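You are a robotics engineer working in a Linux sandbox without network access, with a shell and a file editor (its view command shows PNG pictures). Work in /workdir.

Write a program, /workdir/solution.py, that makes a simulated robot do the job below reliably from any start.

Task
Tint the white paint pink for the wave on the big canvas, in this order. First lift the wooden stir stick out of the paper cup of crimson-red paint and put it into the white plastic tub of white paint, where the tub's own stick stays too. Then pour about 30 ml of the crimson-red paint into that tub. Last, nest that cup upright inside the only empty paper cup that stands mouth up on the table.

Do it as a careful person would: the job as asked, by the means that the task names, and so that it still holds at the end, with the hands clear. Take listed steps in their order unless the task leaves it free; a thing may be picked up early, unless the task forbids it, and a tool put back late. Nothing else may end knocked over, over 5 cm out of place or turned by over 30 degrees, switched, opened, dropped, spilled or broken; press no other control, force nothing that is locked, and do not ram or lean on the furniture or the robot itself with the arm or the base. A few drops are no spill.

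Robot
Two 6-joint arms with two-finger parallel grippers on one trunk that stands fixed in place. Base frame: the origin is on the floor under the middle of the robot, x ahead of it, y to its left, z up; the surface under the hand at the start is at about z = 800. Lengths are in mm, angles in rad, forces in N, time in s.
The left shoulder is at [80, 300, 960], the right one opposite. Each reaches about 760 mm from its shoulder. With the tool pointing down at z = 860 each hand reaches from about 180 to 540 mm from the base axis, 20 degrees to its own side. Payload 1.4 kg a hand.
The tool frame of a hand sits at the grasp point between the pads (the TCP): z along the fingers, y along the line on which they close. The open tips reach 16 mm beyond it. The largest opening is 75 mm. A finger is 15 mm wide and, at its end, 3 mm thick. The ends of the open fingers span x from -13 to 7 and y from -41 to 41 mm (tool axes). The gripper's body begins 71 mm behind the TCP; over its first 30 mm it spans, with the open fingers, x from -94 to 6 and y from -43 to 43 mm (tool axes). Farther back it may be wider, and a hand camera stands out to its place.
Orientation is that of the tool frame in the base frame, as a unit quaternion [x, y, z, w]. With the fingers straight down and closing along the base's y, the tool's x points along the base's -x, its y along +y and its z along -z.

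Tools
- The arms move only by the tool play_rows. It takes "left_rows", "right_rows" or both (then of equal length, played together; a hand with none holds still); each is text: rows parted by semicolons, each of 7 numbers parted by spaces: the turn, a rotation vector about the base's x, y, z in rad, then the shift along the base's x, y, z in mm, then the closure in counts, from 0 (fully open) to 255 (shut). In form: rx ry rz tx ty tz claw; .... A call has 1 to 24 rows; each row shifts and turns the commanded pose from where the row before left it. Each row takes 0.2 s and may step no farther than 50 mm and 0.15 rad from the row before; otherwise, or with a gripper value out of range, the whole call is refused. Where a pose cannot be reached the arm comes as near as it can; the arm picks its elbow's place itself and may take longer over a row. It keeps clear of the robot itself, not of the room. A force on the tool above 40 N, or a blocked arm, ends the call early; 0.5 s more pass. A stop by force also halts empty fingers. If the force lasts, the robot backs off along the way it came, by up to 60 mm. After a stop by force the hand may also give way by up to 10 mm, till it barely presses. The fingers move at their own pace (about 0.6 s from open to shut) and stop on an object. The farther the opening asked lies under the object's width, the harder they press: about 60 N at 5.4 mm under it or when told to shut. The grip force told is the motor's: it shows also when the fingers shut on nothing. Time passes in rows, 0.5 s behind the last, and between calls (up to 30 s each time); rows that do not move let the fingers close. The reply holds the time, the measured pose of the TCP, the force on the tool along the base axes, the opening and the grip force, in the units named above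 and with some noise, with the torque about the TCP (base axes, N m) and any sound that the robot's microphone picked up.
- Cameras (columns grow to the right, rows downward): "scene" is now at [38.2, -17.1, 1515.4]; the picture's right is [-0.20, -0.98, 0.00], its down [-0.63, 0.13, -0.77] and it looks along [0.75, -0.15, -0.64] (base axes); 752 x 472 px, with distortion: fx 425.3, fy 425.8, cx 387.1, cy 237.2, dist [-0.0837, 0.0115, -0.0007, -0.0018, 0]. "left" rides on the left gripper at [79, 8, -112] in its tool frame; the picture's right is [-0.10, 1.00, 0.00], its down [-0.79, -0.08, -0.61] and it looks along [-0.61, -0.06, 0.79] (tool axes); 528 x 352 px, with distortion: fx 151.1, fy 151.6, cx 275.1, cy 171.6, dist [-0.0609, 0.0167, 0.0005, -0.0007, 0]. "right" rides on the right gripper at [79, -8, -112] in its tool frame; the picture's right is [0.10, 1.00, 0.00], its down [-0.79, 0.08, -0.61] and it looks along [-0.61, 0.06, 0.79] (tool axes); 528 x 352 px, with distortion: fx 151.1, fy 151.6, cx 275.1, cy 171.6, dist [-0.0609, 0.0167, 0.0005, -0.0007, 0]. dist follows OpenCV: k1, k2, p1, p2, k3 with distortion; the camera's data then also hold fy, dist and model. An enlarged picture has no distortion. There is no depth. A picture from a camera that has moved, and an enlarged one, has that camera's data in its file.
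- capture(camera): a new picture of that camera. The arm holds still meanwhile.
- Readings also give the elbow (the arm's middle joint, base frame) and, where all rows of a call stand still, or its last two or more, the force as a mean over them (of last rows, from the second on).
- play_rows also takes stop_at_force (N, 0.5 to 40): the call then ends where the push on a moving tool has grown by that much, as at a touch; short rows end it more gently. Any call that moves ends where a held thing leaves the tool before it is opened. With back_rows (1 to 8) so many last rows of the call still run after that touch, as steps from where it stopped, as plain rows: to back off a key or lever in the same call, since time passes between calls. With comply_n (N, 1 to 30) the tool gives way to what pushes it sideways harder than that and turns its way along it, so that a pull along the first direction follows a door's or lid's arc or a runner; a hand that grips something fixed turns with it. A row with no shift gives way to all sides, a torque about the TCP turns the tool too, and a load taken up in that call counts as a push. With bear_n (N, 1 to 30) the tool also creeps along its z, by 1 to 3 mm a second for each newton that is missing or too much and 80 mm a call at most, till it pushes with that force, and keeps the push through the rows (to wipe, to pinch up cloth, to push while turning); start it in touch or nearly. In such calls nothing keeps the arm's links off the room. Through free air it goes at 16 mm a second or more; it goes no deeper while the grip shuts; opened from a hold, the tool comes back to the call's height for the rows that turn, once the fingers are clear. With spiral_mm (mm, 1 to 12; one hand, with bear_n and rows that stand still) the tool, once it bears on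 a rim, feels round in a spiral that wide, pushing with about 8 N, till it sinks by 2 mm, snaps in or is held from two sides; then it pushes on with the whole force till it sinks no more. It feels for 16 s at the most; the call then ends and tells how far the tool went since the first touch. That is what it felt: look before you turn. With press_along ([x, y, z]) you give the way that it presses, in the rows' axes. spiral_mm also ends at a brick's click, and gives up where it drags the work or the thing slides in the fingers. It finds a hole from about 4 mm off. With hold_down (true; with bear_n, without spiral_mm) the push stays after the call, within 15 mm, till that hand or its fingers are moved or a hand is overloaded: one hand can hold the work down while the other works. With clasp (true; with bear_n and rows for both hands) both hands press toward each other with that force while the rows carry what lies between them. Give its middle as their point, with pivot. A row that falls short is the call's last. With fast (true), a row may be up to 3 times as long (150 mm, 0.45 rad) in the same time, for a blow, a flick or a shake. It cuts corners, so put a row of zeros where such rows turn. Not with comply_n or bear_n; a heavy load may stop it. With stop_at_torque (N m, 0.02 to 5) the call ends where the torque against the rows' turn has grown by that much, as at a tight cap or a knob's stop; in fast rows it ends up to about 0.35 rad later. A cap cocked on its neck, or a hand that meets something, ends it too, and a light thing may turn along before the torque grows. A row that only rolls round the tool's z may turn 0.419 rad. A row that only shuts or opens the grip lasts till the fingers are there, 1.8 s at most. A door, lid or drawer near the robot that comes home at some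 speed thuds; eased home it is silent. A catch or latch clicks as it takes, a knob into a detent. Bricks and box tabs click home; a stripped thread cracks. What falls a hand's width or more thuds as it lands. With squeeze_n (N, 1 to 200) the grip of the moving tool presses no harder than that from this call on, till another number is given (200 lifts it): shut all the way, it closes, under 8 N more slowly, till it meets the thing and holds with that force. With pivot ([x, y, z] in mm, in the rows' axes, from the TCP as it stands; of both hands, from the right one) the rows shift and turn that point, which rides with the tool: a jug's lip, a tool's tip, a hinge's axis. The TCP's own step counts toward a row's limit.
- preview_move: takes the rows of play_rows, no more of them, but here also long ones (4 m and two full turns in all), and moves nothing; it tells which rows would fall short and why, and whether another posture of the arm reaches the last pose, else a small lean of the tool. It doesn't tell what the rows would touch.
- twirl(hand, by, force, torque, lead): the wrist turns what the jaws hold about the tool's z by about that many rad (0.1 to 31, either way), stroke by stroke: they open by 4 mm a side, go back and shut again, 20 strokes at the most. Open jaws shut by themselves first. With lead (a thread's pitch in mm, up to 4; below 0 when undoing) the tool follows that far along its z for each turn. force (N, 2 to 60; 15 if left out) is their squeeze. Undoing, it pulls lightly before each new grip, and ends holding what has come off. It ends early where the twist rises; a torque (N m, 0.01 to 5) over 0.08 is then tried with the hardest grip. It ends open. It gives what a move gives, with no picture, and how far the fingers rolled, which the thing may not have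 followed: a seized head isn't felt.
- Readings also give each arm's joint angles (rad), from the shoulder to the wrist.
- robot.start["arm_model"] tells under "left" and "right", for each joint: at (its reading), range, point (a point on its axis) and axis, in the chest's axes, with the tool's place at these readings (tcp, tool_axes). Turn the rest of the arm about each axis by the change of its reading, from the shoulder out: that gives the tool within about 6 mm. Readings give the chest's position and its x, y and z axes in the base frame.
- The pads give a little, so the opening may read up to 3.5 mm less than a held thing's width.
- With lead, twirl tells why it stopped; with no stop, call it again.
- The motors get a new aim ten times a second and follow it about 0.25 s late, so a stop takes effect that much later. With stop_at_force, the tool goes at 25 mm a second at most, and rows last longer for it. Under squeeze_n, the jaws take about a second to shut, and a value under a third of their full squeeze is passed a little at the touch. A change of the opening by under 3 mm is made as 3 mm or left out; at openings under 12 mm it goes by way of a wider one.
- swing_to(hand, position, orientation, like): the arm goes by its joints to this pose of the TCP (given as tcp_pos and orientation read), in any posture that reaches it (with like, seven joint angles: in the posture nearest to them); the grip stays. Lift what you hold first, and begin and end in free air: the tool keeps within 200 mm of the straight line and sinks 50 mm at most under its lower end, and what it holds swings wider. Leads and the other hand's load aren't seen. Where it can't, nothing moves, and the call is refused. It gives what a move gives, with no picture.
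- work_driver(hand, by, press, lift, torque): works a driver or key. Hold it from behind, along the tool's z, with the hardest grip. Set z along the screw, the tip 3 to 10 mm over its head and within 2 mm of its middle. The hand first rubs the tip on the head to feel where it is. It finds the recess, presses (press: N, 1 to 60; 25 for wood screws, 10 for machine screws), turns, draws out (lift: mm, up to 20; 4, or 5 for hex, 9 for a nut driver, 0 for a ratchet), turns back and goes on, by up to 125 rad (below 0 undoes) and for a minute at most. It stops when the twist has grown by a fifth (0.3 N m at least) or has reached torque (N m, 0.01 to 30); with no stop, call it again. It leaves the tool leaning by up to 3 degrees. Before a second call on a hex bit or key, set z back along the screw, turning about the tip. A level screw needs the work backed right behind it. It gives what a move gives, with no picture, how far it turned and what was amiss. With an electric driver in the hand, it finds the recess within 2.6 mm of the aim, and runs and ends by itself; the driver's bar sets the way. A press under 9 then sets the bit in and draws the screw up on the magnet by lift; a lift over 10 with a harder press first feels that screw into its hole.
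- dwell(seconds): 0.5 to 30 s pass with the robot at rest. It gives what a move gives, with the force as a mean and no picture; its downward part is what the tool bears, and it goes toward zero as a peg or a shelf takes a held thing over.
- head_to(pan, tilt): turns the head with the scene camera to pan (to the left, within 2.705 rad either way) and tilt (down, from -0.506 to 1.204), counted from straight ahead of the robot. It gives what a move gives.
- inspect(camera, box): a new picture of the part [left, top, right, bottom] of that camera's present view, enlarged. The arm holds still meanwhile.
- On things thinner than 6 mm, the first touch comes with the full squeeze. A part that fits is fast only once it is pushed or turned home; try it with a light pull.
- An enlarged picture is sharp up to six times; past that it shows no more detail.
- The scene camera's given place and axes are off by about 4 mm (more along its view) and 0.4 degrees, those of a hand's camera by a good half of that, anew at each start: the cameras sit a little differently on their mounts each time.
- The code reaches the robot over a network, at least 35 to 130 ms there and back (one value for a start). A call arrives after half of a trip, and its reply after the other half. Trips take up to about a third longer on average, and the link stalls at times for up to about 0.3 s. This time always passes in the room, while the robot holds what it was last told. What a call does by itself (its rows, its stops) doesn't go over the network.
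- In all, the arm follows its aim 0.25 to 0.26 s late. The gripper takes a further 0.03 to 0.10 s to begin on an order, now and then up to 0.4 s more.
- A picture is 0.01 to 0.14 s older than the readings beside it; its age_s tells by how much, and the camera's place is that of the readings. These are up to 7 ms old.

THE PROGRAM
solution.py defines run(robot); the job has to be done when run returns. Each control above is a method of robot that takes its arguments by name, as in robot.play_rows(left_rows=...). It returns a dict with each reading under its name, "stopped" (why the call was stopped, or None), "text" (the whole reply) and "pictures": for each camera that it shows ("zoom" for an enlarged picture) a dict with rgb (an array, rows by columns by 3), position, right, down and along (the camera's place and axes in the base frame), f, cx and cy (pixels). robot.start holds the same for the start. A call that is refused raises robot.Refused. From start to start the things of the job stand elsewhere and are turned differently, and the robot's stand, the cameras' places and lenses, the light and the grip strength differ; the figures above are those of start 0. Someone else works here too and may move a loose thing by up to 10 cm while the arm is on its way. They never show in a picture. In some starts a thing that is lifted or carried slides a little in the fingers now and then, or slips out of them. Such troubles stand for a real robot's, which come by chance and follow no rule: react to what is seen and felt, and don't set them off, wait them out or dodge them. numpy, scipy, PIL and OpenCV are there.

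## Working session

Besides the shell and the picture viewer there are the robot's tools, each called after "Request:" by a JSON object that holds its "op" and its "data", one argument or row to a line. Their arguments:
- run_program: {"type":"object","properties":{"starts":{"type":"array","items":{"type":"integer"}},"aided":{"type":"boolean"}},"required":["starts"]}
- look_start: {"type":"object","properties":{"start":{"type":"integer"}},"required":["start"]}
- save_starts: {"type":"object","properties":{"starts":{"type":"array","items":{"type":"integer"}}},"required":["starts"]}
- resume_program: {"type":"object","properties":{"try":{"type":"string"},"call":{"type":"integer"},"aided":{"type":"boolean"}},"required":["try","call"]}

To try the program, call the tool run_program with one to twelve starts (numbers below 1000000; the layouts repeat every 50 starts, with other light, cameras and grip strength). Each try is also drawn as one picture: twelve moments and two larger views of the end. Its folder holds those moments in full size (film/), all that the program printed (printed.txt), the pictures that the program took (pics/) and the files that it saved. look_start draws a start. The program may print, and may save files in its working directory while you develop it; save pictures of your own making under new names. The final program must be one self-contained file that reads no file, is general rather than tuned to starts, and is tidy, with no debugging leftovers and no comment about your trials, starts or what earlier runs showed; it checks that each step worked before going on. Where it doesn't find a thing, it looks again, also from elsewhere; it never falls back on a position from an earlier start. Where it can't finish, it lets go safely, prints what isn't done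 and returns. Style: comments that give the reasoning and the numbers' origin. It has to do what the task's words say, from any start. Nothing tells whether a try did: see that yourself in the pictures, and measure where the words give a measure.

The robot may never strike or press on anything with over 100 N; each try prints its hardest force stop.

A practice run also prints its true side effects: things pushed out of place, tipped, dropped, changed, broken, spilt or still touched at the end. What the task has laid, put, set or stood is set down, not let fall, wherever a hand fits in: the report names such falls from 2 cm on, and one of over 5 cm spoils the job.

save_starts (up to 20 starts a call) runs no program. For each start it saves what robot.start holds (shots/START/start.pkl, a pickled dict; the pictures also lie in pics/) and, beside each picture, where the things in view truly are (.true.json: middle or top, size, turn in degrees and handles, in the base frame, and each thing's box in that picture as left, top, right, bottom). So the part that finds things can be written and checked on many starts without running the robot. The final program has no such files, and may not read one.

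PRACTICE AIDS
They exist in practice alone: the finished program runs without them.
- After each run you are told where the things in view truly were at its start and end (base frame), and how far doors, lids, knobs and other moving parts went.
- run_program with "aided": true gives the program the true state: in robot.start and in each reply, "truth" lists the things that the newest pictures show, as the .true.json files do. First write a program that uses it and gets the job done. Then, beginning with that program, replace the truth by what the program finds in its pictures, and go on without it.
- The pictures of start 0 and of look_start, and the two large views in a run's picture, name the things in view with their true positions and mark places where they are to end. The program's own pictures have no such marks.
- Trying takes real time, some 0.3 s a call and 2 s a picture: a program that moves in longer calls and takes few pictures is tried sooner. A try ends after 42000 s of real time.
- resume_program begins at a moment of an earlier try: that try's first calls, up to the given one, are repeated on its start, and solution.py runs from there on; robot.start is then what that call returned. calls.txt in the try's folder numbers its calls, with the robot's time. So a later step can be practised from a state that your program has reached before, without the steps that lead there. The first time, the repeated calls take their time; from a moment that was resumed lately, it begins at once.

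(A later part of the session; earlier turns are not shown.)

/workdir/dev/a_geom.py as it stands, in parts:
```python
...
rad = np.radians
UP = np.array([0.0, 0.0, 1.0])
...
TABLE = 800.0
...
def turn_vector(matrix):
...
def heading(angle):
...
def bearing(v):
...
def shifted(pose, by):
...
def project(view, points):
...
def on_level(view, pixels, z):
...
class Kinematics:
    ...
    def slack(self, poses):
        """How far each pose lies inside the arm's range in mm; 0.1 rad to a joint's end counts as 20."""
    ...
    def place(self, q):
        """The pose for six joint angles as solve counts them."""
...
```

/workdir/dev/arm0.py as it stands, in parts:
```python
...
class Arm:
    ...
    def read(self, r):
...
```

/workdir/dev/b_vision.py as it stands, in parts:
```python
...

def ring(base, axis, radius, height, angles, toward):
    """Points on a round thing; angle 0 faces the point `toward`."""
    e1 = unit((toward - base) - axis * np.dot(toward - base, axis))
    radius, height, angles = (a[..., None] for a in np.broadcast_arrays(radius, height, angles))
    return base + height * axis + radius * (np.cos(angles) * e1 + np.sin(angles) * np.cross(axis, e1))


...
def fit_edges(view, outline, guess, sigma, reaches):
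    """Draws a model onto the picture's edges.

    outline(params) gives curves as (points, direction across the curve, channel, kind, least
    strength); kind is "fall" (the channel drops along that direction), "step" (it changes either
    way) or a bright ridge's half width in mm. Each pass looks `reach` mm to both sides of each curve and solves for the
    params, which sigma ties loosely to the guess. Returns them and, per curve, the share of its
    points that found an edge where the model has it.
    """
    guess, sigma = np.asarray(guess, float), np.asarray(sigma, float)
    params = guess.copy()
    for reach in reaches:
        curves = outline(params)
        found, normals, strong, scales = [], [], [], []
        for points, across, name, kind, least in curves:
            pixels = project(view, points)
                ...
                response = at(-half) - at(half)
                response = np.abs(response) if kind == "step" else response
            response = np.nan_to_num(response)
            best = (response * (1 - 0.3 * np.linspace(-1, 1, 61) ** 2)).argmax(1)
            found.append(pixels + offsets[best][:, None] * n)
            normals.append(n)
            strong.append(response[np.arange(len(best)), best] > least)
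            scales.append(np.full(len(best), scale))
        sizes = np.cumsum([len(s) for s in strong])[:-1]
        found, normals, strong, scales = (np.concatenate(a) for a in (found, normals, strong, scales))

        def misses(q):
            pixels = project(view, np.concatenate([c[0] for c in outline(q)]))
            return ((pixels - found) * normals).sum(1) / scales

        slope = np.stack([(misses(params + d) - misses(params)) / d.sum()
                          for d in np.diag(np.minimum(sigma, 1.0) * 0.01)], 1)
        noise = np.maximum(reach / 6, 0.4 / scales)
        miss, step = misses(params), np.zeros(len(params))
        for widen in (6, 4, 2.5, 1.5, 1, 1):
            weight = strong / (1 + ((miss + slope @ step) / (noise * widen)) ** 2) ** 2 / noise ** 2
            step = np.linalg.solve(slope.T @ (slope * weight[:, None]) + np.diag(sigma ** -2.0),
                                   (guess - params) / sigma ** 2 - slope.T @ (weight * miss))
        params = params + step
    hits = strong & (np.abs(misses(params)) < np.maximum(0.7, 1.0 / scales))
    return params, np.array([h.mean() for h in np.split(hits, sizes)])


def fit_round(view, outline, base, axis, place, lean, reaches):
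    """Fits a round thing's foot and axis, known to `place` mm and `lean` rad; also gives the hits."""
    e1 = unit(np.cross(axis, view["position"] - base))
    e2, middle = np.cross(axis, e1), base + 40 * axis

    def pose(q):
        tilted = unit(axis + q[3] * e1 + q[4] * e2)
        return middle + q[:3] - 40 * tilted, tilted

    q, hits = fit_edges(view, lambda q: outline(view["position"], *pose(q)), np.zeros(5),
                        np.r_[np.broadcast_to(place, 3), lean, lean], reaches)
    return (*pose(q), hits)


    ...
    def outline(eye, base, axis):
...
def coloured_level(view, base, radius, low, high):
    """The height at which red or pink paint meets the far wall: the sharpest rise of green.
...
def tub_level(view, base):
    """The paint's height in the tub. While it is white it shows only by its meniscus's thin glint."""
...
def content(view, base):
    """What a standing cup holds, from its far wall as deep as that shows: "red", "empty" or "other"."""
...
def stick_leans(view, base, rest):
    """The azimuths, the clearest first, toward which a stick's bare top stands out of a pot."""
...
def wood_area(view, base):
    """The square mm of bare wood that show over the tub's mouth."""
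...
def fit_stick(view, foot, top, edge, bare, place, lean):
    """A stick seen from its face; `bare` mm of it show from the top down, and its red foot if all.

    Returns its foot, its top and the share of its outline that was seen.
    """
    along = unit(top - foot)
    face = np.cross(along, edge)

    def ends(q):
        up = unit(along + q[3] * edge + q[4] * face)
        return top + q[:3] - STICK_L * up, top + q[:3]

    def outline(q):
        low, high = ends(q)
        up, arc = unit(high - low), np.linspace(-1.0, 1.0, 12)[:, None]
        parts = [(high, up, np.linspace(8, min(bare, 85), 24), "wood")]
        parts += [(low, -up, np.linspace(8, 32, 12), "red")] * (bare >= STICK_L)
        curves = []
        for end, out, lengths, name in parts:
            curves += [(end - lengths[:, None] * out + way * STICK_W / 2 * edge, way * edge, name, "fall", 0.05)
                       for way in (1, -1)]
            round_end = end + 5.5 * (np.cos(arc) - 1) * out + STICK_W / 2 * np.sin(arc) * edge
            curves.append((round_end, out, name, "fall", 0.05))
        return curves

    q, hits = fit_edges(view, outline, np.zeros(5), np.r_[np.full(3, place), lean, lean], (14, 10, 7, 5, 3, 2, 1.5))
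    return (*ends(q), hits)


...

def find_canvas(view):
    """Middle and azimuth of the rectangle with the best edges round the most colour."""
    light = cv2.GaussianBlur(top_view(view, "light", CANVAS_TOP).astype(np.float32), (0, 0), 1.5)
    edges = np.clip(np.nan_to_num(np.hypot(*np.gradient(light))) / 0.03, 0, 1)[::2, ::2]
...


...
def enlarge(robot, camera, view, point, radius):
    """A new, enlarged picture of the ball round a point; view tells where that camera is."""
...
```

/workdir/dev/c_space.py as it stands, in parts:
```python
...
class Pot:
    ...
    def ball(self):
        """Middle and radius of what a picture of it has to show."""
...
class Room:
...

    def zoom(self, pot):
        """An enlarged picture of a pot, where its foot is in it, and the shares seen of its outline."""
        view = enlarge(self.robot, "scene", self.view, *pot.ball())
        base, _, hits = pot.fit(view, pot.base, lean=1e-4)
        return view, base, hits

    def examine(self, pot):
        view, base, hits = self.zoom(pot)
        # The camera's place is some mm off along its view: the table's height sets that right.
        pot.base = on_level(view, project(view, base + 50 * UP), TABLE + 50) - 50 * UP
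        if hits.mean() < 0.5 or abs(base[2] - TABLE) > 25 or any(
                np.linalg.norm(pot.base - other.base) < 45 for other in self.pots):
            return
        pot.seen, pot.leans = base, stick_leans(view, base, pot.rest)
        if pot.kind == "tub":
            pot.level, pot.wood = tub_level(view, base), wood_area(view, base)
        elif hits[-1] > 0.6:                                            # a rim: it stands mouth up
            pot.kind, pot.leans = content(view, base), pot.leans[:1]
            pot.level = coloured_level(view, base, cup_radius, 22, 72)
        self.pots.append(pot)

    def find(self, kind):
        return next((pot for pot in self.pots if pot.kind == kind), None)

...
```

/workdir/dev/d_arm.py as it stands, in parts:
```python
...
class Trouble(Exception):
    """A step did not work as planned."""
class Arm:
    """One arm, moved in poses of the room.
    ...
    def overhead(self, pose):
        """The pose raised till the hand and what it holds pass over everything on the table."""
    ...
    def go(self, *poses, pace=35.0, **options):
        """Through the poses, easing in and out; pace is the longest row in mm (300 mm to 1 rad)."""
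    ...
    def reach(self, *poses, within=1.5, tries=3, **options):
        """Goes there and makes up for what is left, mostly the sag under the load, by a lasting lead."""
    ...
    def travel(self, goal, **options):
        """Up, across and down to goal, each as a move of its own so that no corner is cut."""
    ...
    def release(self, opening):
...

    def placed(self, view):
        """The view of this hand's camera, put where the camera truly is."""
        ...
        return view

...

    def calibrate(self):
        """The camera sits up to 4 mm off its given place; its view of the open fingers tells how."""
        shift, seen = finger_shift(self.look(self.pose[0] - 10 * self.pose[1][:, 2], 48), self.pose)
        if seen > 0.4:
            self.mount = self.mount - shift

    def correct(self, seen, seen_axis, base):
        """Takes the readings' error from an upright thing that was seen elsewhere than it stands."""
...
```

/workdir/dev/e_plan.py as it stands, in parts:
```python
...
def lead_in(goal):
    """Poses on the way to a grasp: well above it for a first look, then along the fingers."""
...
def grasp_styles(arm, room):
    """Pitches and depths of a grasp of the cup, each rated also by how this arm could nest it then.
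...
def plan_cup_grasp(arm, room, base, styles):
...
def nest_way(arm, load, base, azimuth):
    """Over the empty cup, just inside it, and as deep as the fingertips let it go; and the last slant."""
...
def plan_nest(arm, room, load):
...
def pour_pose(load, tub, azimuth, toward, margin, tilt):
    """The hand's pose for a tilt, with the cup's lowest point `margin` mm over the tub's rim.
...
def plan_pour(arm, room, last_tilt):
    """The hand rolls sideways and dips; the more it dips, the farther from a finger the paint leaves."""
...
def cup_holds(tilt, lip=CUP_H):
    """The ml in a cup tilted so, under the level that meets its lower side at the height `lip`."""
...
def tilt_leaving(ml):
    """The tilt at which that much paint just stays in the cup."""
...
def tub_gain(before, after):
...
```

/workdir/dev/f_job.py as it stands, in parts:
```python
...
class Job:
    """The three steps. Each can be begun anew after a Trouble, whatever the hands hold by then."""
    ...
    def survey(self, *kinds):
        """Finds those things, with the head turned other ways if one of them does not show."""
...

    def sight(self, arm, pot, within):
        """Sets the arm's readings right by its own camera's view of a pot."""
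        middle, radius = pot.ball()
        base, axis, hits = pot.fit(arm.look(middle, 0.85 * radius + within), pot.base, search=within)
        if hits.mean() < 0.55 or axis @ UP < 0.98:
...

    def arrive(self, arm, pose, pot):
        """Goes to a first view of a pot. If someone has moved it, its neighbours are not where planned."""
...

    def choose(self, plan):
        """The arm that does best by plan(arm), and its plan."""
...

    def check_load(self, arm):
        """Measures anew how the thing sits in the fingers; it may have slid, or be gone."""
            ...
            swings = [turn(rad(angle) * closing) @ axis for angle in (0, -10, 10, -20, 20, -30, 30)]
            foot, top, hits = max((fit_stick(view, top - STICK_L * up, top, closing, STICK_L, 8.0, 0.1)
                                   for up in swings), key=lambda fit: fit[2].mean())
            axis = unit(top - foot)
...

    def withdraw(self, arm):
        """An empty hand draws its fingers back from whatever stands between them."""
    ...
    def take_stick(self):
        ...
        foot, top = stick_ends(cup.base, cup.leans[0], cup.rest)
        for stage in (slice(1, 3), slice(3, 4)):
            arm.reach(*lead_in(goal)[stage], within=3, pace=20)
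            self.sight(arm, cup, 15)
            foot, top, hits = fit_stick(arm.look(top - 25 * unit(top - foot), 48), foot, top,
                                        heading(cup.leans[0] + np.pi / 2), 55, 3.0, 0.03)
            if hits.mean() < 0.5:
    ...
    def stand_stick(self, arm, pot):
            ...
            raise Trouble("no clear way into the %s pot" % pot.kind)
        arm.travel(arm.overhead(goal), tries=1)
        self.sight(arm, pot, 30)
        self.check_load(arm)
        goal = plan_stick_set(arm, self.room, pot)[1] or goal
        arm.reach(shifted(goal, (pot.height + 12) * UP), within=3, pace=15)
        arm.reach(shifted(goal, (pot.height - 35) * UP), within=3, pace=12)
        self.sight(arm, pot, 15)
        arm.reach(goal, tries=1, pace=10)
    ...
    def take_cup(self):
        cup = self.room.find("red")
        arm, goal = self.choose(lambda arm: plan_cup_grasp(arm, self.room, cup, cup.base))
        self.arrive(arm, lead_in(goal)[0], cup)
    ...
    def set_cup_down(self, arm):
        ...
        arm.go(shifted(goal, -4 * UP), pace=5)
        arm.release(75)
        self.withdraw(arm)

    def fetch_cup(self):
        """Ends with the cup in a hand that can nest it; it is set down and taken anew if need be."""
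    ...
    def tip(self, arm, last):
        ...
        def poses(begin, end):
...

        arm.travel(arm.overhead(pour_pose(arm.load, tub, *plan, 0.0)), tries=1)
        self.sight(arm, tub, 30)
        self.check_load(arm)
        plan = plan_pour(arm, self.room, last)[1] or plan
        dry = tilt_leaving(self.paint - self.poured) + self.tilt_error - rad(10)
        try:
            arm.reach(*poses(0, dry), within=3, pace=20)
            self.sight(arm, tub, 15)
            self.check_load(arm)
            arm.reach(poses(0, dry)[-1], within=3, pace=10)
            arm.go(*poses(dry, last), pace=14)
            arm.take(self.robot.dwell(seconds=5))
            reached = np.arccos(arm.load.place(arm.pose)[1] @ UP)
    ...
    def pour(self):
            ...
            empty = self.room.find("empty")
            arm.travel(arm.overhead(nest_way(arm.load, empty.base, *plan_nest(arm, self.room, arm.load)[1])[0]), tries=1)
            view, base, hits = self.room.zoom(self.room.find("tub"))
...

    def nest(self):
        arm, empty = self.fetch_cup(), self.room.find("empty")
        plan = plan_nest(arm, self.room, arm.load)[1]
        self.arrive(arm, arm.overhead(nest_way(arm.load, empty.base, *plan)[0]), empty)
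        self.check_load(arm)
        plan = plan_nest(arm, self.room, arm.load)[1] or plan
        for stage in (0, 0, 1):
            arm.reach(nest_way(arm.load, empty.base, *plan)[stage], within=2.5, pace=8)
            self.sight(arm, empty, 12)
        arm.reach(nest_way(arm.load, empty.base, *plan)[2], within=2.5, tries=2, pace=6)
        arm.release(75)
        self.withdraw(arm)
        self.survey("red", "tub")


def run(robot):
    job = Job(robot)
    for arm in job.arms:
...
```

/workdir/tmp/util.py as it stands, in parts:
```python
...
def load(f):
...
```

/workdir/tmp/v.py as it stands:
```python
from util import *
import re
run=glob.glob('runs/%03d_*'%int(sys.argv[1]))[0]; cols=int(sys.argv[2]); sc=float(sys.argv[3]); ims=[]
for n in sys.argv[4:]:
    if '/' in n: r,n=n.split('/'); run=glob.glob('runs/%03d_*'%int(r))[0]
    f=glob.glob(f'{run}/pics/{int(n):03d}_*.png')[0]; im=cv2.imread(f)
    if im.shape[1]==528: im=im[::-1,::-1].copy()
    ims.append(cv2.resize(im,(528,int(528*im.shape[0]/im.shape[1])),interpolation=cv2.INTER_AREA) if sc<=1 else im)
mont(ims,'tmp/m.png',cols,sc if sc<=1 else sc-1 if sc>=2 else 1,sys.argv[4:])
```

```bash
cd /workdir; python3 - <<'E'
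s=open('dev/f_job.py').read()
s=s.replace("plan_cup_grasp(arm, self.room, cup, cup.base)","plan_cup_grasp(arm, self.room, cup.base, grasp_styles(arm, self.room))")
s=s.replace('''        for stage in (slice(1, 3), slice(3, 4)):
            arm.reach(*lead_in(goal)[stage], within=2.5, pace=20)
            self.sight(arm, cup, 15)
        arm.reach(goal, within=2, tries=2, pace=8)
''','''        for pose in lead_in(goal)[1:]:
            arm.reach(pose, within=2.5, pace=12)
            self.sight(arm, cup, 15)
''')
s=s.replace('''        for stage in (slice(1, 3), slice(3, 4)):
            arm.reach(*lead_in(goal)[stage], within=3, pace=20)''','''        for stage in (1, 3):
            arm.reach(*lead_in(goal)[stage // 2 + 1:stage + 1], within=3, pace=20)''')
s=s.replace("arm.overhead(nest_way(arm.load, empty.base, *plan_nest(arm, self.room, arm.load)[1])[0])","arm.overhead(nest_way(arm, arm.load, empty.base, plan_nest(arm, self.room, arm.load)[1])[0][0])")
a=s.index('    def nest(self)'); b=s.index('        arm.release(75)\n        self.withdraw(arm)\n        self.survey("red", "tub")')
s=s[:a]+'''    def nest(self):
        arm, empty = self.fetch_cup(), self.room.find("empty")

        def way():
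            return nest_way(arm, arm.load, empty.base, azimuth)[0]

        azimuth = plan_nest(arm, self.room, arm.load)[1]
        self.arrive(arm, arm.overhead(way()[0]), empty)
        self.check_load(arm)
        cost, azimuth = plan_nest(arm, self.room, arm.load)
        if cost == np.inf:
            raise Trouble("the empty cup is out of this hold's reach")
        for stage in (0, 0, 1):
            arm.reach(way()[stage], within=2.5, pace=8)
            self.sight(arm, empty, 12)
        arm.reach(way()[2], within=2.5, tries=2, pace=6)
'''+s[b:]
open('dev/f_job.py','w').write(s)
E
cat > dev/z_dbg.py <<'E'


# ======== development only
import json as _json, traceback as _tb
np.set_printoptions(suppress=True, precision=1, linewidth=200)
_log = open('log.txt', 'w'); _short = []; _T = {}; _n = [0]
def L(*a): print('%3d' % _n[0], *a, file=_log, flush=True)
def P(*a): L(*a); _short.append(' '.join(str(x) for x in a))
_D = lambda a: np.round(np.degrees(a), 1)
def _ap(g): return '%s az%.0f p%.0f' % (g[0], _D(bearing(g[1][:, 2])), _D(np.arcsin(-g[1][2, 2])))
class _Spy:
    def __init__(s, r): s._r = r; s.start = r.start; s.Refused = r.Refused
    def __getattr__(s, k):
        f = getattr(s._r, k)
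        def g(**kw):
            r = f(**kw); _n[0] += 1
            for t in r.get('truth') or []:
                if isinstance(t, dict) and 'centre' in t:
                    o = _T.get(t['name'])
                    if o and np.linalg.norm(np.subtract(o['centre'], t['centre'])) > 2.5: L('   TRUTH', t['name'], t['centre'], t.get('yaw'), t.get('tilt'), t.get('foot_top_z'))
                    if not o or np.linalg.norm(np.subtract(o['centre'], t['centre'])) > 2.5: _T[t['name']] = t
            if r.get('stopped'): P('STOPPED', r['stopped'])
            x = [k for k in r if 'reach' in k or 'sound' in k or 'hear' in k]
            if x: L('   NOTE', {k: str(r[k])[:150] for k in x})
            return r
        return g
def _wrap(cls, name, after):
    f = getattr(cls, name)
    def g(s, *a, **k):
        r = f(s, *a, **k); after(r, s, *a, **k); return r
    setattr(cls, name, g)
_wrap(Arm, 'reach', lambda r, s, *p, **k: L('reach', s.side[0], _ap(p[-1]), 'miss', s.pose[0] - p[-1][0], 'tw', _D(turn_vector(s.pose[1] @ p[-1][1].T)), 'lead', s.lead[0], 'slack %.0f' % s.slack([s.pose])[0]))
_wrap(Arm, 'correct', lambda r, s, seen, ax, base: L('  sight', seen - base, 'ax', _D(ax[:2]), 'off', s.offset, 'twist', _D(turn_vector(s.twist)), 'tcp-base', s.pose[0] - base))
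_wrap(Arm, 'calibrate', lambda r, s: L('mount', s.mount))
_wrap(Arm, 'shut', lambda r, s, f: P('shut', s.side[0], s.width, _ap(s.pose)))
_wrap(Job, 'check_load', lambda r, s, a: L('  load', a.load.kind, a.load.foot, _D(np.arcsin(a.load.axis[1:])), 'w', a.width))
_wrap(Job, 'survey', lambda r, s, *k: L('survey', [(p.kind, p.base[:2].round().tolist(), _D(p.leans).tolist(), p.level and round(p.level, 1), getattr(p, 'wood', '')) for p in s.room.pots]))
_wrap(Job, 'tip', lambda r, s, a, last: P('tip: paint %.1f poured %.1f aim %.1f reached %.1f' % (s.paint, s.poured, _D(last), _D(r))))
_wrap(Job, 'pour', lambda r, s: P('poured %.1f err %.1f' % (s.poured, _D(s.tilt_error))))
_rel = Arm.release
def _release(s, o):
    if s.load: f, a = s.load.place(s.pose); P('release', s.load.kind, f, 'tilt', _D(np.arccos(a[2])))
    _rel(s, o)
Arm.release = _release
for _name in ('fit_round', 'fit_stick'):
    def _mk(f, name):
        def g(*a, **k):
            r = f(*a, **k)
            if r[2].mean() < 0.8 and name == 'fit_round': L('   weak', name, r[2].round(2).tolist())
            return r
        return g
    globals()[_name] = _mk(globals()[_name], _name)
_ti = Trouble.__init__
def _tinit(s, *a): P('TROUBLE', *a); _ti(s, *a)
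Trouble.__init__ = _tinit
_Job = Job.__init__
def _jinit(s, r): _Job(s, r); _T['job'] = s
Job.__init__ = _jinit
_run = run
def run(robot):
    try: _run(_Spy(robot))
    except Exception: P(_tb.format_exc()[-700:])
    j = _T.get('job')
    if j and j.paint and j.room.find('red') and j.room.find('tub'):
        P('END cup lost %.1f tub gained %.1f' % (j.paint - cup_holds(0, j.room.find('red').level - 1.3), tub_gain(j.white, j.room.find('tub').level)))
    print('\n'.join(_short))
E
cat > mk.sh <<'E'
cd /workdir; cat dev/a_geom.py dev/b_vision.py dev/c_space.py dev/d_arm.py dev/e_plan.py dev/f_job.py $1 > solution.py; python3 -c "import ast;ast.parse(open('solution.py').read())"; wc -l solution.py
E
sh mk.sh dev/z_dbg.py
```

```text
1396 solution.py
```

Request:
{"op": "run_program", "data": {
  "starts": [8],
  "aided": true
}}

```text
start 8: the program ran to its end; ended at 37 s after 32 calls; force stops 0; side effects: magenta stick is still touched; picture: runs/010_start8/film.png
truly, at the start (base frame, mm): magenta stir stick middle [575.0, -62.0, 867.0], turned 148.0 degrees; white paint tub middle [410.0, -135.0, 854.0], turned 90.0 degrees; magenta paint cup middle [593.0, -73.0, 839.0], turned 90.0 degrees; empty paper cup middle [684.0, 125.0, 839.0], turned -144.0 degrees; white stir stick middle [407.0, -126.0, 861.0], turned 109.0 degrees; upturned paper cup middle [554.0, -178.0, 839.0], turned -50.0 degrees; airbrush middle [422.0, 42.0, 808.0], turned 179.0 degrees; airbrush trigger middle [412.0, 15.0, 811.0], slid to -0.0 (shut 0.0, open 3.0); large wet canvas middle [750.0, -450.0, 893.0], turned 90.0 degrees; blue stir stick middle [658.0, -18.0, 867.0], turned -173.0 degrees; blue paint cup middle [679.0, -16.0, 839.0], turned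 90.0 degrees; upturned paper cup middle [554.0, -722.0, 839.0], turned -50.0 degrees
truly, at the end (base frame, mm): magenta stir stick middle [389.0, -136.0, 1013.0], turned 122.0 degrees; white paint tub middle [410.0, -135.0, 854.0], turned 90.0 degrees; magenta paint cup middle [593.0, -72.0, 839.0], turned 91.0 degrees; empty paper cup middle [684.0, 125.0, 839.0], turned -144.0 degrees; white stir stick middle [407.0, -126.0, 861.0], turned 109.0 degrees; upturned paper cup middle [554.0, -178.0, 839.0], turned -50.0 degrees; airbrush trigger middle [412.0, 15.0, 811.0], slid to -0.0 (shut 0.0, open 3.0); airbrush middle [422.0, 42.0, 808.0], turned 179.0 degrees; blue stir stick middle [657.0, -16.0, 866.0], turned -175.0 degrees; large wet canvas middle [750.0, -450.0, 893.0], turned 90.0 degrees; blue paint cup middle [679.0, -16.0, 839.0], turned 90.0 degrees; upturned paper cup middle [554.0, -722.0, 839.0], turned -50.0 degrees
truly, parts that move: airbrush trigger slides from 0 (shut) to 3 (open) mm: -0 at the start, -0 to -0 on the way, -0 at the end
shut l 14.3 [543.8 -38.7 915. ] az-28 p25
TROUBLE the tub pot is not where it was
Traceback (most recent call last):
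  File "solution.py", line 1391, in run
    try: _run(_Spy(robot))
         ~~~~^^^^^^^^^^^^^
  File "solution.py", line 1328, in run
    job.move_stick()
    ~~~~~~~~~~~~~~^^
  File "solution.py", line 1208, in move_stick
    self.stand_stick(self.holder, self.room.find("tub"))
    ~~~~~~~~~~~~~~~~^^^^^^^^^^^^^^^^^^^^^^^^^^^^^^^^^^^^
  File "solution.py", line 1192, in stand_stick
    self.sight(arm, pot, 30)
    ~~~~~~~~~~^^^^^^^^^^^^^^
  File "solution.py", line 1120, in sight
    raise Trouble("the %s pot is not where it was" % pot.kind)
<run_path>.Trouble: the tub pot is not where it was
```

```bash
cd /workdir; wc -l dev/[a-f]_*.py; grep -v '^  File\|^    ' runs/010_start8/log.txt | cut -c1-230; ls runs/010_start8/pics/*.png | tail -4; python3 tmp/v.py 10 3 1 $(ls runs/010_start8/pics/*.png | tail -3 | xargs -n1 basename | cut -c1-3)
```

```text
  179 dev/a_geom.py
  402 dev/b_vision.py
  117 dev/c_space.py
  203 dev/d_arm.py
  170 dev/e_plan.py
  259 dev/f_job.py
 1330 total
  1    TRUTH upturned paper cup [554.0, -722.0, 839.0] -50.0 180 [800.0, 878.0]
  2    TRUTH upturned paper cup [554.0, -178.0, 839.0] -50.0 180 [800.0, 878.0]
  2    TRUTH upturned paper cup [554.0, -722.0, 839.0] -50.0 180 [800.0, 878.0]
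  2 reach l [ 380.  400. 1040.] az10 p45 miss [-0.6 -0.3 -0.2] tw [ 0.1  0.3 -0. ] lead [0. 0. 0.] slack 174
  3    TRUTH upturned paper cup [554.0, -178.0, 839.0] -50.0 180 [800.0, 878.0]
  3    TRUTH upturned paper cup [554.0, -722.0, 839.0] -50.0 180 [800.0, 878.0]
  3 mount [2.5 1.1 2.3]
  4    TRUTH upturned paper cup [554.0, -178.0, 839.0] -50.0 180 [800.0, 878.0]
  5    TRUTH upturned paper cup [554.0, -722.0, 839.0] -50.0 180 [800.0, 878.0]
  5 reach r [ 380. -400. 1040.] az-10 p45 miss [-1.2  0.8 -1.9] tw [0.2 0.5 0.1] lead [ 1.  -0.6  1.5] slack 173
  6    TRUTH upturned paper cup [554.0, -178.0, 839.0] -50.0 180 [800.0, 878.0]
  6    TRUTH upturned paper cup [554.0, -722.0, 839.0] -50.0 180 [800.0, 878.0]
  6 mount [ 1.8 -1.  -2.7]
  7    TRUTH upturned paper cup [554.0, -178.0, 839.0] -50.0 180 [800.0, 878.0]
  7    TRUTH upturned paper cup [554.0, -722.0, 839.0] -50.0 180 [800.0, 878.0]
  8    TRUTH upturned paper cup [554.0, -178.0, 839.0] -50.0 180 [800.0, 878.0]
  8    TRUTH upturned paper cup [554.0, -722.0, 839.0] -50.0 180 [800.0, 878.0]
  9    TRUTH upturned paper cup [554.0, -178.0, 839.0] -50.0 180 [800.0, 878.0]
  9    TRUTH upturned paper cup [554.0, -722.0, 839.0] -50.0 180 [800.0, 878.0]
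 10    TRUTH upturned paper cup [554.0, -178.0, 839.0] -50.0 180 [800.0, 878.0]
 10    TRUTH upturned paper cup [554.0, -722.0, 839.0] -50.0 180 [800.0, 878.0]
 11    TRUTH upturned paper cup [554.0, -178.0, 839.0] -50.0 180 [800.0, 878.0]
 11    TRUTH upturned paper cup [554.0, -722.0, 839.0] -50.0 180 [800.0, 878.0]
 12    TRUTH upturned paper cup [554.0, -178.0, 839.0] -50.0 180 [800.0, 878.0]
 12    TRUTH upturned paper cup [554.0, -722.0, 839.0] -50.0 180 [800.0, 878.0]
 13    TRUTH upturned paper cup [554.0, -178.0, 839.0] -50.0 180 [800.0, 878.0]
 13    TRUTH upturned paper cup [554.0, -722.0, 839.0] -50.0 180 [800.0, 878.0]
 13    weak fit_round [1.0, 0.25, 0.9, 0.75, 0.95]
 14    TRUTH upturned paper cup [554.0, -178.0, 839.0] -50.0 180 [800.0, 878.0]
 14    TRUTH upturned paper cup [554.0, -722.0, 839.0] -50.0 180 [800.0, 878.0]
 14 survey [('other', [799.0, -32.0], [166.0], np.float64(40.6), ''), ('other', [674.0, -11.0], [188.0], np.float64(39.7), ''), ('empty', [679.0, 130.0], [], np.float64(23.3), ''), ('red', [588.0, -68.0], [152.0], np.float64(43.7)
 15    TRUTH upturned paper cup [554.0, -178.0, 839.0] -50.0 180 [800.0, 878.0]
 15    TRUTH upturned paper cup [554.0, -722.0, 839.0] -50.0 180 [800.0, 878.0]
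 16    TRUTH upturned paper cup [554.0, -178.0, 839.0] -50.0 180 [800.0, 878.0]
 16    TRUTH upturned paper cup [554.0, -722.0, 839.0] -50.0 180 [800.0, 878.0]
 16 reach l [ 486.6  -14.3 1038.7] az-28 p25 miss [-0.7 -0.2 -0.4] tw [ 0.1  0.2 -0.2] lead [0. 0. 0.] slack 133
 17    TRUTH upturned paper cup [554.0, -178.0, 839.0] -50.0 180 [800.0, 878.0]
 17    TRUTH upturned paper cup [554.0, -722.0, 839.0] -50.0 180 [800.0, 878.0]
 18    TRUTH upturned paper cup [554.0, -178.0, 839.0] -50.0 180 [800.0, 878.0]
 18    TRUTH upturned paper cup [554.0, -722.0, 839.0] -50.0 180 [800.0, 878.0]
 18    weak fit_round [0.97, 0.0, 0.75, 0.5, 0.9]
 18   sight [ 1.9 -1.3 -9.8] ax [ 2.5 -0.7] off [-12.7   4.5   4.3] twist [-0.7 -2.5  0. ] tcp-base [-114.4   57.9  242.6]
 19    TRUTH upturned paper cup [554.0, -178.0, 839.0] -50.0 180 [800.0, 878.0]
 19    TRUTH upturned paper cup [554.0, -722.0, 839.0] -50.0 180 [800.0, 878.0]
 19 reach l [500.2 -21.5 974.5] az-28 p25 miss [-0.5  1.1 -0.5] tw [-0.2  0.2 -0.1] lead [0. 0. 0.] slack 135
 20    TRUTH upturned paper cup [554.0, -178.0, 839.0] -50.0 180 [800.0, 878.0]
 20    TRUTH upturned paper cup [554.0, -722.0, 839.0] -50.0 180 [800.0, 878.0]
 20   sight [-0.2  2.3  2.6] ax [-2.6  1.6] off [-4.6 -2.8  6.7] twist [ 0.9  0.1 -0. ] tcp-base [-79.8  40.3 176.4]
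 21    TRUTH upturned paper cup [554.0, -178.0, 839.0] -50.0 180 [800.0, 878.0]
 21    TRUTH upturned paper cup [554.0, -722.0, 839.0] -50.0 180 [800.0, 878.0]
 22    TRUTH upturned paper cup [554.0, -178.0, 839.0] -50.0 180 [800.0, 878.0]
 22    TRUTH upturned paper cup [554.0, -722.0, 839.0] -50.0 180 [800.0, 878.0]
 22 reach l [533.3 -33.3 921.2] az-28 p25 miss [-0.5  0.3 -0.5] tw [ 0.1  0.4 -0.1] lead [0. 0. 0.] slack 142
 23    TRUTH upturned paper cup [554.0, -178.0, 839.0] -50.0 180 [800.0, 878.0]
 23    TRUTH upturned paper cup [554.0, -722.0, 839.0] -50.0 180 [800.0, 878.0]
 23   sight [ 4.9 -2.3 -2.7] ax [ 1.1 -0.9] off [-11.7   1.6   7.6] twist [-0. -1. -0.] tcp-base [-61.9  39.3 121.6]
 24    TRUTH upturned paper cup [554.0, -178.0, 839.0] -50.0 180 [800.0, 878.0]
 24    TRUTH upturned paper cup [554.0, -722.0, 839.0] -50.0 180 [800.0, 878.0]
 25    TRUTH upturned paper cup [554.0, -178.0, 839.0] -50.0 180 [800.0, 878.0]
 25    TRUTH upturned paper cup [554.0, -722.0, 839.0] -50.0 180 [800.0, 878.0]
 25 reach l [543.9 -38.8 914.7] az-28 p25 miss [-0.5  0.2  0.1] tw [-0.3  0.   0.1] lead [0. 0. 0.] slack 121
 26    TRUTH magenta stir stick [576.0, -59.0, 867.0] 153.0 56 [805.0, 930.0]
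 26    TRUTH upturned paper cup [554.0, -178.0, 839.0] -50.0 180 [800.0, 878.0]
 26    TRUTH upturned paper cup [554.0, -722.0, 839.0] -50.0 180 [800.0, 878.0]
 27    TRUTH upturned paper cup [554.0, -178.0, 839.0] -50.0 180 [800.0, 878.0]
 27    TRUTH upturned paper cup [554.0, -722.0, 839.0] -50.0 180 [800.0, 878.0]
 27 shut l 14.3 [543.8 -38.7 915. ] az-28 p25
 28    TRUTH magenta stir stick [550.0, -39.0, 958.0] 154.0 58 [893.0, 1022.0]
 28    TRUTH upturned paper cup [554.0, -178.0, 839.0] -50.0 180 [800.0, 878.0]
 28    TRUTH upturned paper cup [554.0, -722.0, 839.0] -50.0 180 [800.0, 878.0]
 29    TRUTH upturned paper cup [554.0, -178.0, 839.0] -50.0 180 [800.0, 878.0]
 29    TRUTH upturned paper cup [554.0, -722.0, 839.0] -50.0 180 [800.0, 878.0]
 29   load stick [ 72.9   0.6 111.3] [ -0.2 -59.4] w 14.5
 30    TRUTH magenta stir stick [549.0, -40.0, 1005.0] 153.0 59 [941.0, 1070.0]
 30    TRUTH upturned paper cup [554.0, -178.0, 839.0] -50.0 180 [800.0, 878.0]
 30    TRUTH upturned paper cup [554.0, -722.0, 839.0] -50.0 180 [800.0, 878.0]
 31    TRUTH magenta stir stick [389.0, -136.0, 1013.0] 122.0 78 [940.0, 1087.0]
 31    TRUTH upturned paper cup [554.0, -178.0, 839.0] -50.0 180 [800.0, 878.0]
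 31    TRUTH upturned paper cup [554.0, -722.0, 839.0] -50.0 180 [800.0, 878.0]
 31 reach l [ 374.8 -117.5 1074. ] az-66 p44 miss [0.3 0.2 0.1] tw [-0.2  0.1  0.2] lead [0. 0. 0.] slack 29
 32    TRUTH upturned paper cup [554.0, -178.0, 839.0] -50.0 180 [800.0, 878.0]
 32    TRUTH upturned paper cup [554.0, -722.0, 839.0] -50.0 180 [800.0, 878.0]
 32    weak fit_round [0.79, 0.0, 0.65, 0.0]
 32 TROUBLE the tub pot is not where it was
 32 Traceback (most recent call last):
<run_path>.Trouble: the tub pot is not where it was

runs/010_start8/pics/025_zoom.png
runs/010_start8/pics/026_zoom.png
runs/010_start8/pics/033_zoom.png
runs/010_start8/pics/037_zoom.png
```

View /workdir/tmp/m.png

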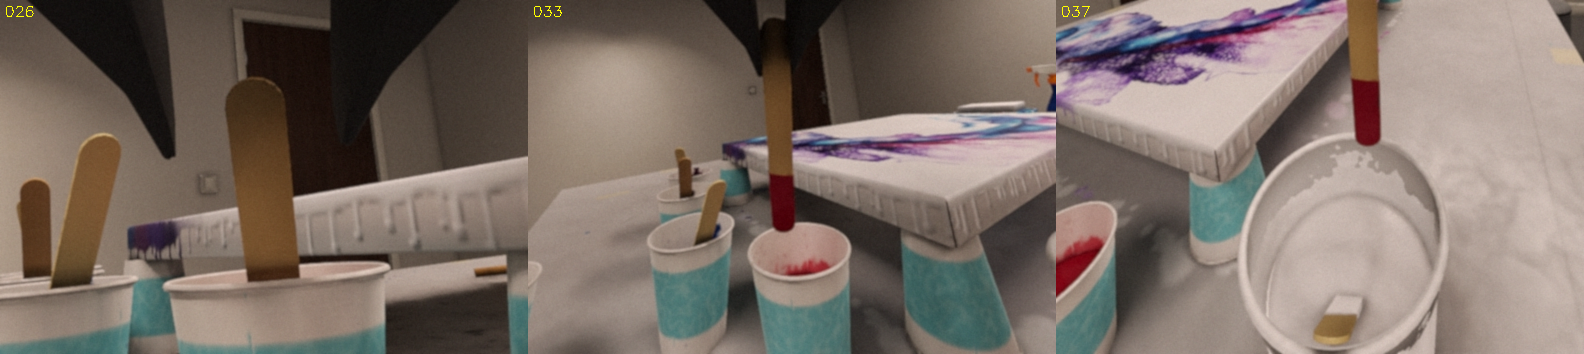

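```bash
cd /workdir; python3 - <<'E'
import re
s=open('dev/b_vision.py').read()
s=s.replace('''Returns them and, per curve, the share of its
    points that found an edge where the model has it.''','''Returns them and the share of the model's
    points in the picture that lie on an edge; that is 0 if most of them are outside the picture.''')
s=s.replace("        sizes = np.cumsum([len(s) for s in strong])[:-1]\n","")
s=s.replace('''    return params, np.array([h.mean() for h in np.split(hits, sizes)])''','''    shown = in_picture(view, np.concatenate([c[0] for c in outline(params)]))
    return params, hits[shown].mean() if shown.mean() > 0.35 else 0.0''')
s=s.replace('''def ring(''','''def in_picture(view, points, border=3):
    pixels = project(view, points)
    return ((pixels >= border) & (pixels < np.array(view["rgb"].shape[1::-1]) - border)).all(-1)


def ring(''',1)
s=s.replace("also gives the hits","also gives the share seen").replace("q, hits = ","q, seen = ").replace("(*pose(q), hits)","(*pose(q), seen)").replace("(*ends(q), hits)","(*ends(q), seen)")
s=s.replace('''    q, seen = fit_edges(view, outline, np.zeros(3), [2, 2, 2], (5, 4, 3, 2, 1.5))
    return q, hits.min()''','''    return fit_edges(view, outline, np.zeros(3), [2, 2, 2], (5, 4, 3, 2, 1.5))''')
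open('dev/b_vision.py','w').write(s)

s=open('dev/c_space.py').read()
a=s.index('    def zoom'); b=s.index('    def find')
s=s[:a]+'''    def zoom(self, pot):
        """An enlarged picture of a pot, where its foot is in it, and the share seen of its outline."""
        view = enlarge(self.robot, "scene", self.view, *pot.ball())
        base, _, seen = pot.fit(view, pot.base, lean=1e-4)
        return view, base, seen

    def examine(self, pot):
        """Adds a pot. One that is half hidden or stands mouth down stays just a thing to keep off."""
        view, base, seen = self.zoom(pot)
        clear = seen > 0.65 and abs(base[2] - TABLE) < 25
        if clear:
            # The camera's place is some mm off along its view: the table's height sets that right.
            pot.base = on_level(view, project(view, base + 50 * UP), TABLE + 50) - 50 * UP
            pot.seen, pot.leans = base, stick_leans(view, base, pot.rest)
        if clear and pot.kind == "tub":
            pot.level, pot.wood = tub_level(view, base), wood_area(view, base)
        elif clear:
            pot.kind, pot.leans = content(view, base), pot.leans[:1]
            pot.level = coloured_level(view, base, cup_radius, 22, 72)
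        if (clear or pot.kind != "tub") and all(np.linalg.norm(pot.base - other.base) > 45 for other in self.pots):
            self.pots.append(pot)

'''+s[b:]
open('dev/c_space.py','w').write(s)

s=open('dev/d_arm.py').read()
a=s.index('    def placed'); b=s.index('    def calibrate')
s=s[:a]+'''    def placed(self, view, pose, read):
        """A view that this hand's camera gave at the reading `read`, for the hand at a true pose."""
        view, moved = dict(view), pose[1] @ read[1].T
        view["position"] = pose[0] + moved @ (view["position"] - read[0]) + pose[1] @ self.mount
        for key in ("right", "down", "along"):
            view[key] = moved @ view[key]
        return view

    def look(self, point, radius):
        """An enlarged picture of the ball round a point of the room."""
        camera = self.placed(self.camera, self.pose, self.camera_from)
        return self.placed(enlarge(self.robot, self.side, camera, point, radius), self.pose, self.read)

    def viewpoint(self, pose, point):
        """The pose drawn back till the camera, which looks upward past the fingers, shows that point."""
        for back in range(0, 140, 10):
            drawn = shifted(pose, -back * heading(bearing(pose[1][:, 2])))
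            if in_picture(self.placed(self.camera, drawn, self.camera_from), point, 12):
                break
        return drawn

'''+s[b:]
s=s.replace("seen > 0.4:","seen > 0.7:")
open('dev/d_arm.py','w').write(s)

s=open('dev/f_job.py').read()
a=s.index('    def sight'); b=s.index('    def choose')
s=s[:a]+'''    def sight(self, arm, pot, within=15):
        """Sets the arm's readings right by its own camera's view of a pot, so many mm off at most."""
        middle, radius = pot.ball()
        view = arm.look(middle, 0.85 * radius + within)
        base, axis, seen = pot.fit(view, pot.base, search=within, lean=within / 600)
        if seen < 0.55 or axis @ UP < 0.98:
            raise Trouble("the %s pot is not where it was" % pot.kind)
        arm.correct(base, axis, pot.base)

    def arrive(self, arm, pose, pot):
        """Goes to a first view of a pot. If someone has moved it, its neighbours are not where planned."""
        pose = arm.overhead(pose)
        arm.travel(arm.viewpoint(pose, pot.base + 15 * UP - pot.radii[0] * heading(bearing(pose[1][:, 2]))), tries=1)
        _, base, seen = self.room.zoom(pot)
        if seen > 0.7 and np.linalg.norm(base - pot.seen) > 8:
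            raise Trouble("the %s pot was moved" % pot.kind)
        self.sight(arm, pot, 45)

'''+s[b:]
s=s.replace("hits.mean()","seen").replace("axis, hits =","axis, seen =").replace("top, hits =","top, seen =").replace("fit[2].mean()","fit[2]").replace("base, hits =","base, seen =")
s=s.replace(", cup, 15)",", cup)").replace(", pot, 15)",", pot)").replace(", tub, 15)",", tub)").replace(", empty, 12)",", empty)")
s=s.replace("lead_in(goal)[stage // 2 + 1:stage + 1]","lead_in(goal)[stage - 1:stage + 1]")
s=s.replace('''        for pose in lead_in(goal)[1:]:
''','''        arm.go(lead_in(goal)[0])
        for pose in lead_in(goal)[1:]:
''')
s=s.replace('''        arm.travel(arm.overhead(goal), tries=1)
        self.sight(arm, pot, 30)
''','''        self.arrive(arm, goal, pot)
''').replace("        arm.reach(shifted(goal, (pot.height + 12) * UP), within=3, pace=15)","        arm.travel(shifted(goal, (pot.height + 12) * UP), within=3)")
s=s.replace('''        arm.travel(arm.overhead(pour_pose(arm.load, tub, *plan, 0.0)), tries=1)
        self.sight(arm, tub, 30)
        self.check_load(arm)
        plan = plan_pour(arm, self.room, last)[1] or plan
        dry = tilt_leaving(self.paint - self.poured) + self.tilt_error - rad(10)
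        try:
            arm.reach(*poses(0, dry), within=3, pace=20)
            self.sight(arm, tub)
            self.check_load(arm)
            arm.reach(poses(0, dry)[-1], within=3, pace=10)
''','''        arm.travel(arm.overhead(pour_pose(arm.load, tub, *plan, 0.0)), tries=1)
        self.check_load(arm)
        plan = plan_pour(arm, self.room, last)[1] or plan
        dry = tilt_leaving(self.paint - self.poured) + self.tilt_error - rad(10)
        try:
            # Only the rolled hand's camera shows the tub below it; till then the cup stays higher.
            arm.reach(*(shifted(pose, 18 * UP) for pose in poses(0, dry)), tries=1, pace=20)
            self.sight(arm, tub, 35)
            arm.reach(poses(0, dry)[-1], within=3, pace=10)
            self.sight(arm, tub)
            self.check_load(arm)
''')
s=s.replace("self.arrive(arm, arm.overhead(way()[0]), empty)","self.arrive(arm, way()[0], empty)")
s=s.replace('''        for stage in (0, 0, 1):
            arm.reach(way()[stage], within=2.5, pace=8)''','''        for stage in (0, 1):
            arm.reach(way()[stage], within=2.5, pace=10)''')
open('dev/f_job.py','w').write(s)
s=open('dev/z_dbg.py').read()
s=s.replace("and 'centre' in t:","and 'centre' in t and 'upturned' not in t['name']:").replace("r[2].mean() < 0.8","r[2] < 0.8").replace("r[2].round(2).tolist()","round(r[2], 2)").replace("[-700:]","[-300:]")
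s=s.replace("p.level and round(p.level, 1), getattr(p, 'wood', '')","p.level and round(float(p.level), 1), int(getattr(p, 'wood', 0))")
open('dev/z_dbg.py','w').write(s)
E
sh mk.sh dev/z_dbg.py
```

```text
1408 solution.py
```

Request:
{"op": "run_program", "data": {
  "starts": [8],
  "aided": true
}}

```text
start 8: the program ran to its end; ended at 83 s after 70 calls; force stops 0; side effects: none; picture: runs/011_start8/film.png
truly, at the start (base frame, mm): magenta stir stick middle [575.0, -62.0, 867.0], turned 148.0 degrees; white paint tub middle [410.0, -135.0, 854.0], turned 90.0 degrees; magenta paint cup middle [593.0, -73.0, 839.0], turned 90.0 degrees; empty paper cup middle [684.0, 125.0, 839.0], turned -144.0 degrees; white stir stick middle [407.0, -126.0, 861.0], turned 109.0 degrees; upturned paper cup middle [554.0, -178.0, 839.0], turned -50.0 degrees; airbrush middle [422.0, 42.0, 808.0], turned 179.0 degrees; airbrush trigger middle [412.0, 15.0, 811.0], slid to -0.0 (shut 0.0, open 3.0); large wet canvas middle [750.0, -450.0, 893.0], turned 90.0 degrees; blue stir stick middle [658.0, -18.0, 867.0], turned -173.0 degrees; blue paint cup middle [679.0, -16.0, 839.0], turned 90.0 degrees; upturned paper cup middle [554.0, -722.0, 839.0], turned -50.0 degrees
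truly, at the end (base frame, mm): magenta stir stick middle [388.0, -127.0, 864.0], turned 103.0 degrees; white paint tub middle [410.0, -135.0, 854.0], turned 90.0 degrees; magenta paint cup middle [587.0, -72.0, 838.0], turned 90.0 degrees; empty paper cup middle [684.0, 125.0, 839.0], turned -144.0 degrees; blue stir stick middle [657.0, -16.0, 866.0], turned -175.0 degrees; blue paint cup middle [679.0, -16.0, 839.0], turned 90.0 degrees; upturned paper cup middle [554.0, -178.0, 839.0], turned -50.0 degrees; white stir stick middle [408.0, -126.0, 861.0], turned 108.0 degrees; violet stir stick middle [784.0, -32.0, 867.0], turned 167.0 degrees; airbrush trigger middle [412.0, 15.0, 811.0], slid to -0.0 (shut 0.0, open 3.0); airbrush middle [422.0, 42.0, 808.0], turned 179.0 degrees; violet paint cup middle [805.0, -37.0, 839.0], turned 90.0 degrees; purple stir stick middle [889.0, -55.0, 866.0], turned 154.0 degrees; purple paint cup middle [909.0, -64.0, 839.0], turned 90.0 degrees; upturned paper cup middle [960.0, -164.0, 839.0], turned -91.0 degrees; large wet canvas middle [750.0, -450.0, 893.0], turned 90.0 degrees
truly, parts that move: airbrush trigger slides from 0 (shut) to 3 (open) mm: -0 at the start, -0 to -0 on the way, -0 at the end
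shut l 14.5 [544.3 -39.7 915.2] az-28 p25
release stick [ 386.1 -143.7  807.9] tilt 15.0
shut l 0.0 [585.1 -64.9 867.3] az-11 p29
TROUBLE the fingers missed the cup
urn r
  File "solution.py", line 1304, in pour
    arm = self.fetch_cup()
  File "solution.py", line 1260, in fetch_cup
    self.take_cup()
    ~~~~~~~~~~~~~^^
  File "solution.py", line 1238, in take_cup
    raise Trouble("the fingers missed the cup")
<run_path>.Trouble: the fingers missed the cup

END cup lost 0.0 tub gained 0.0
```

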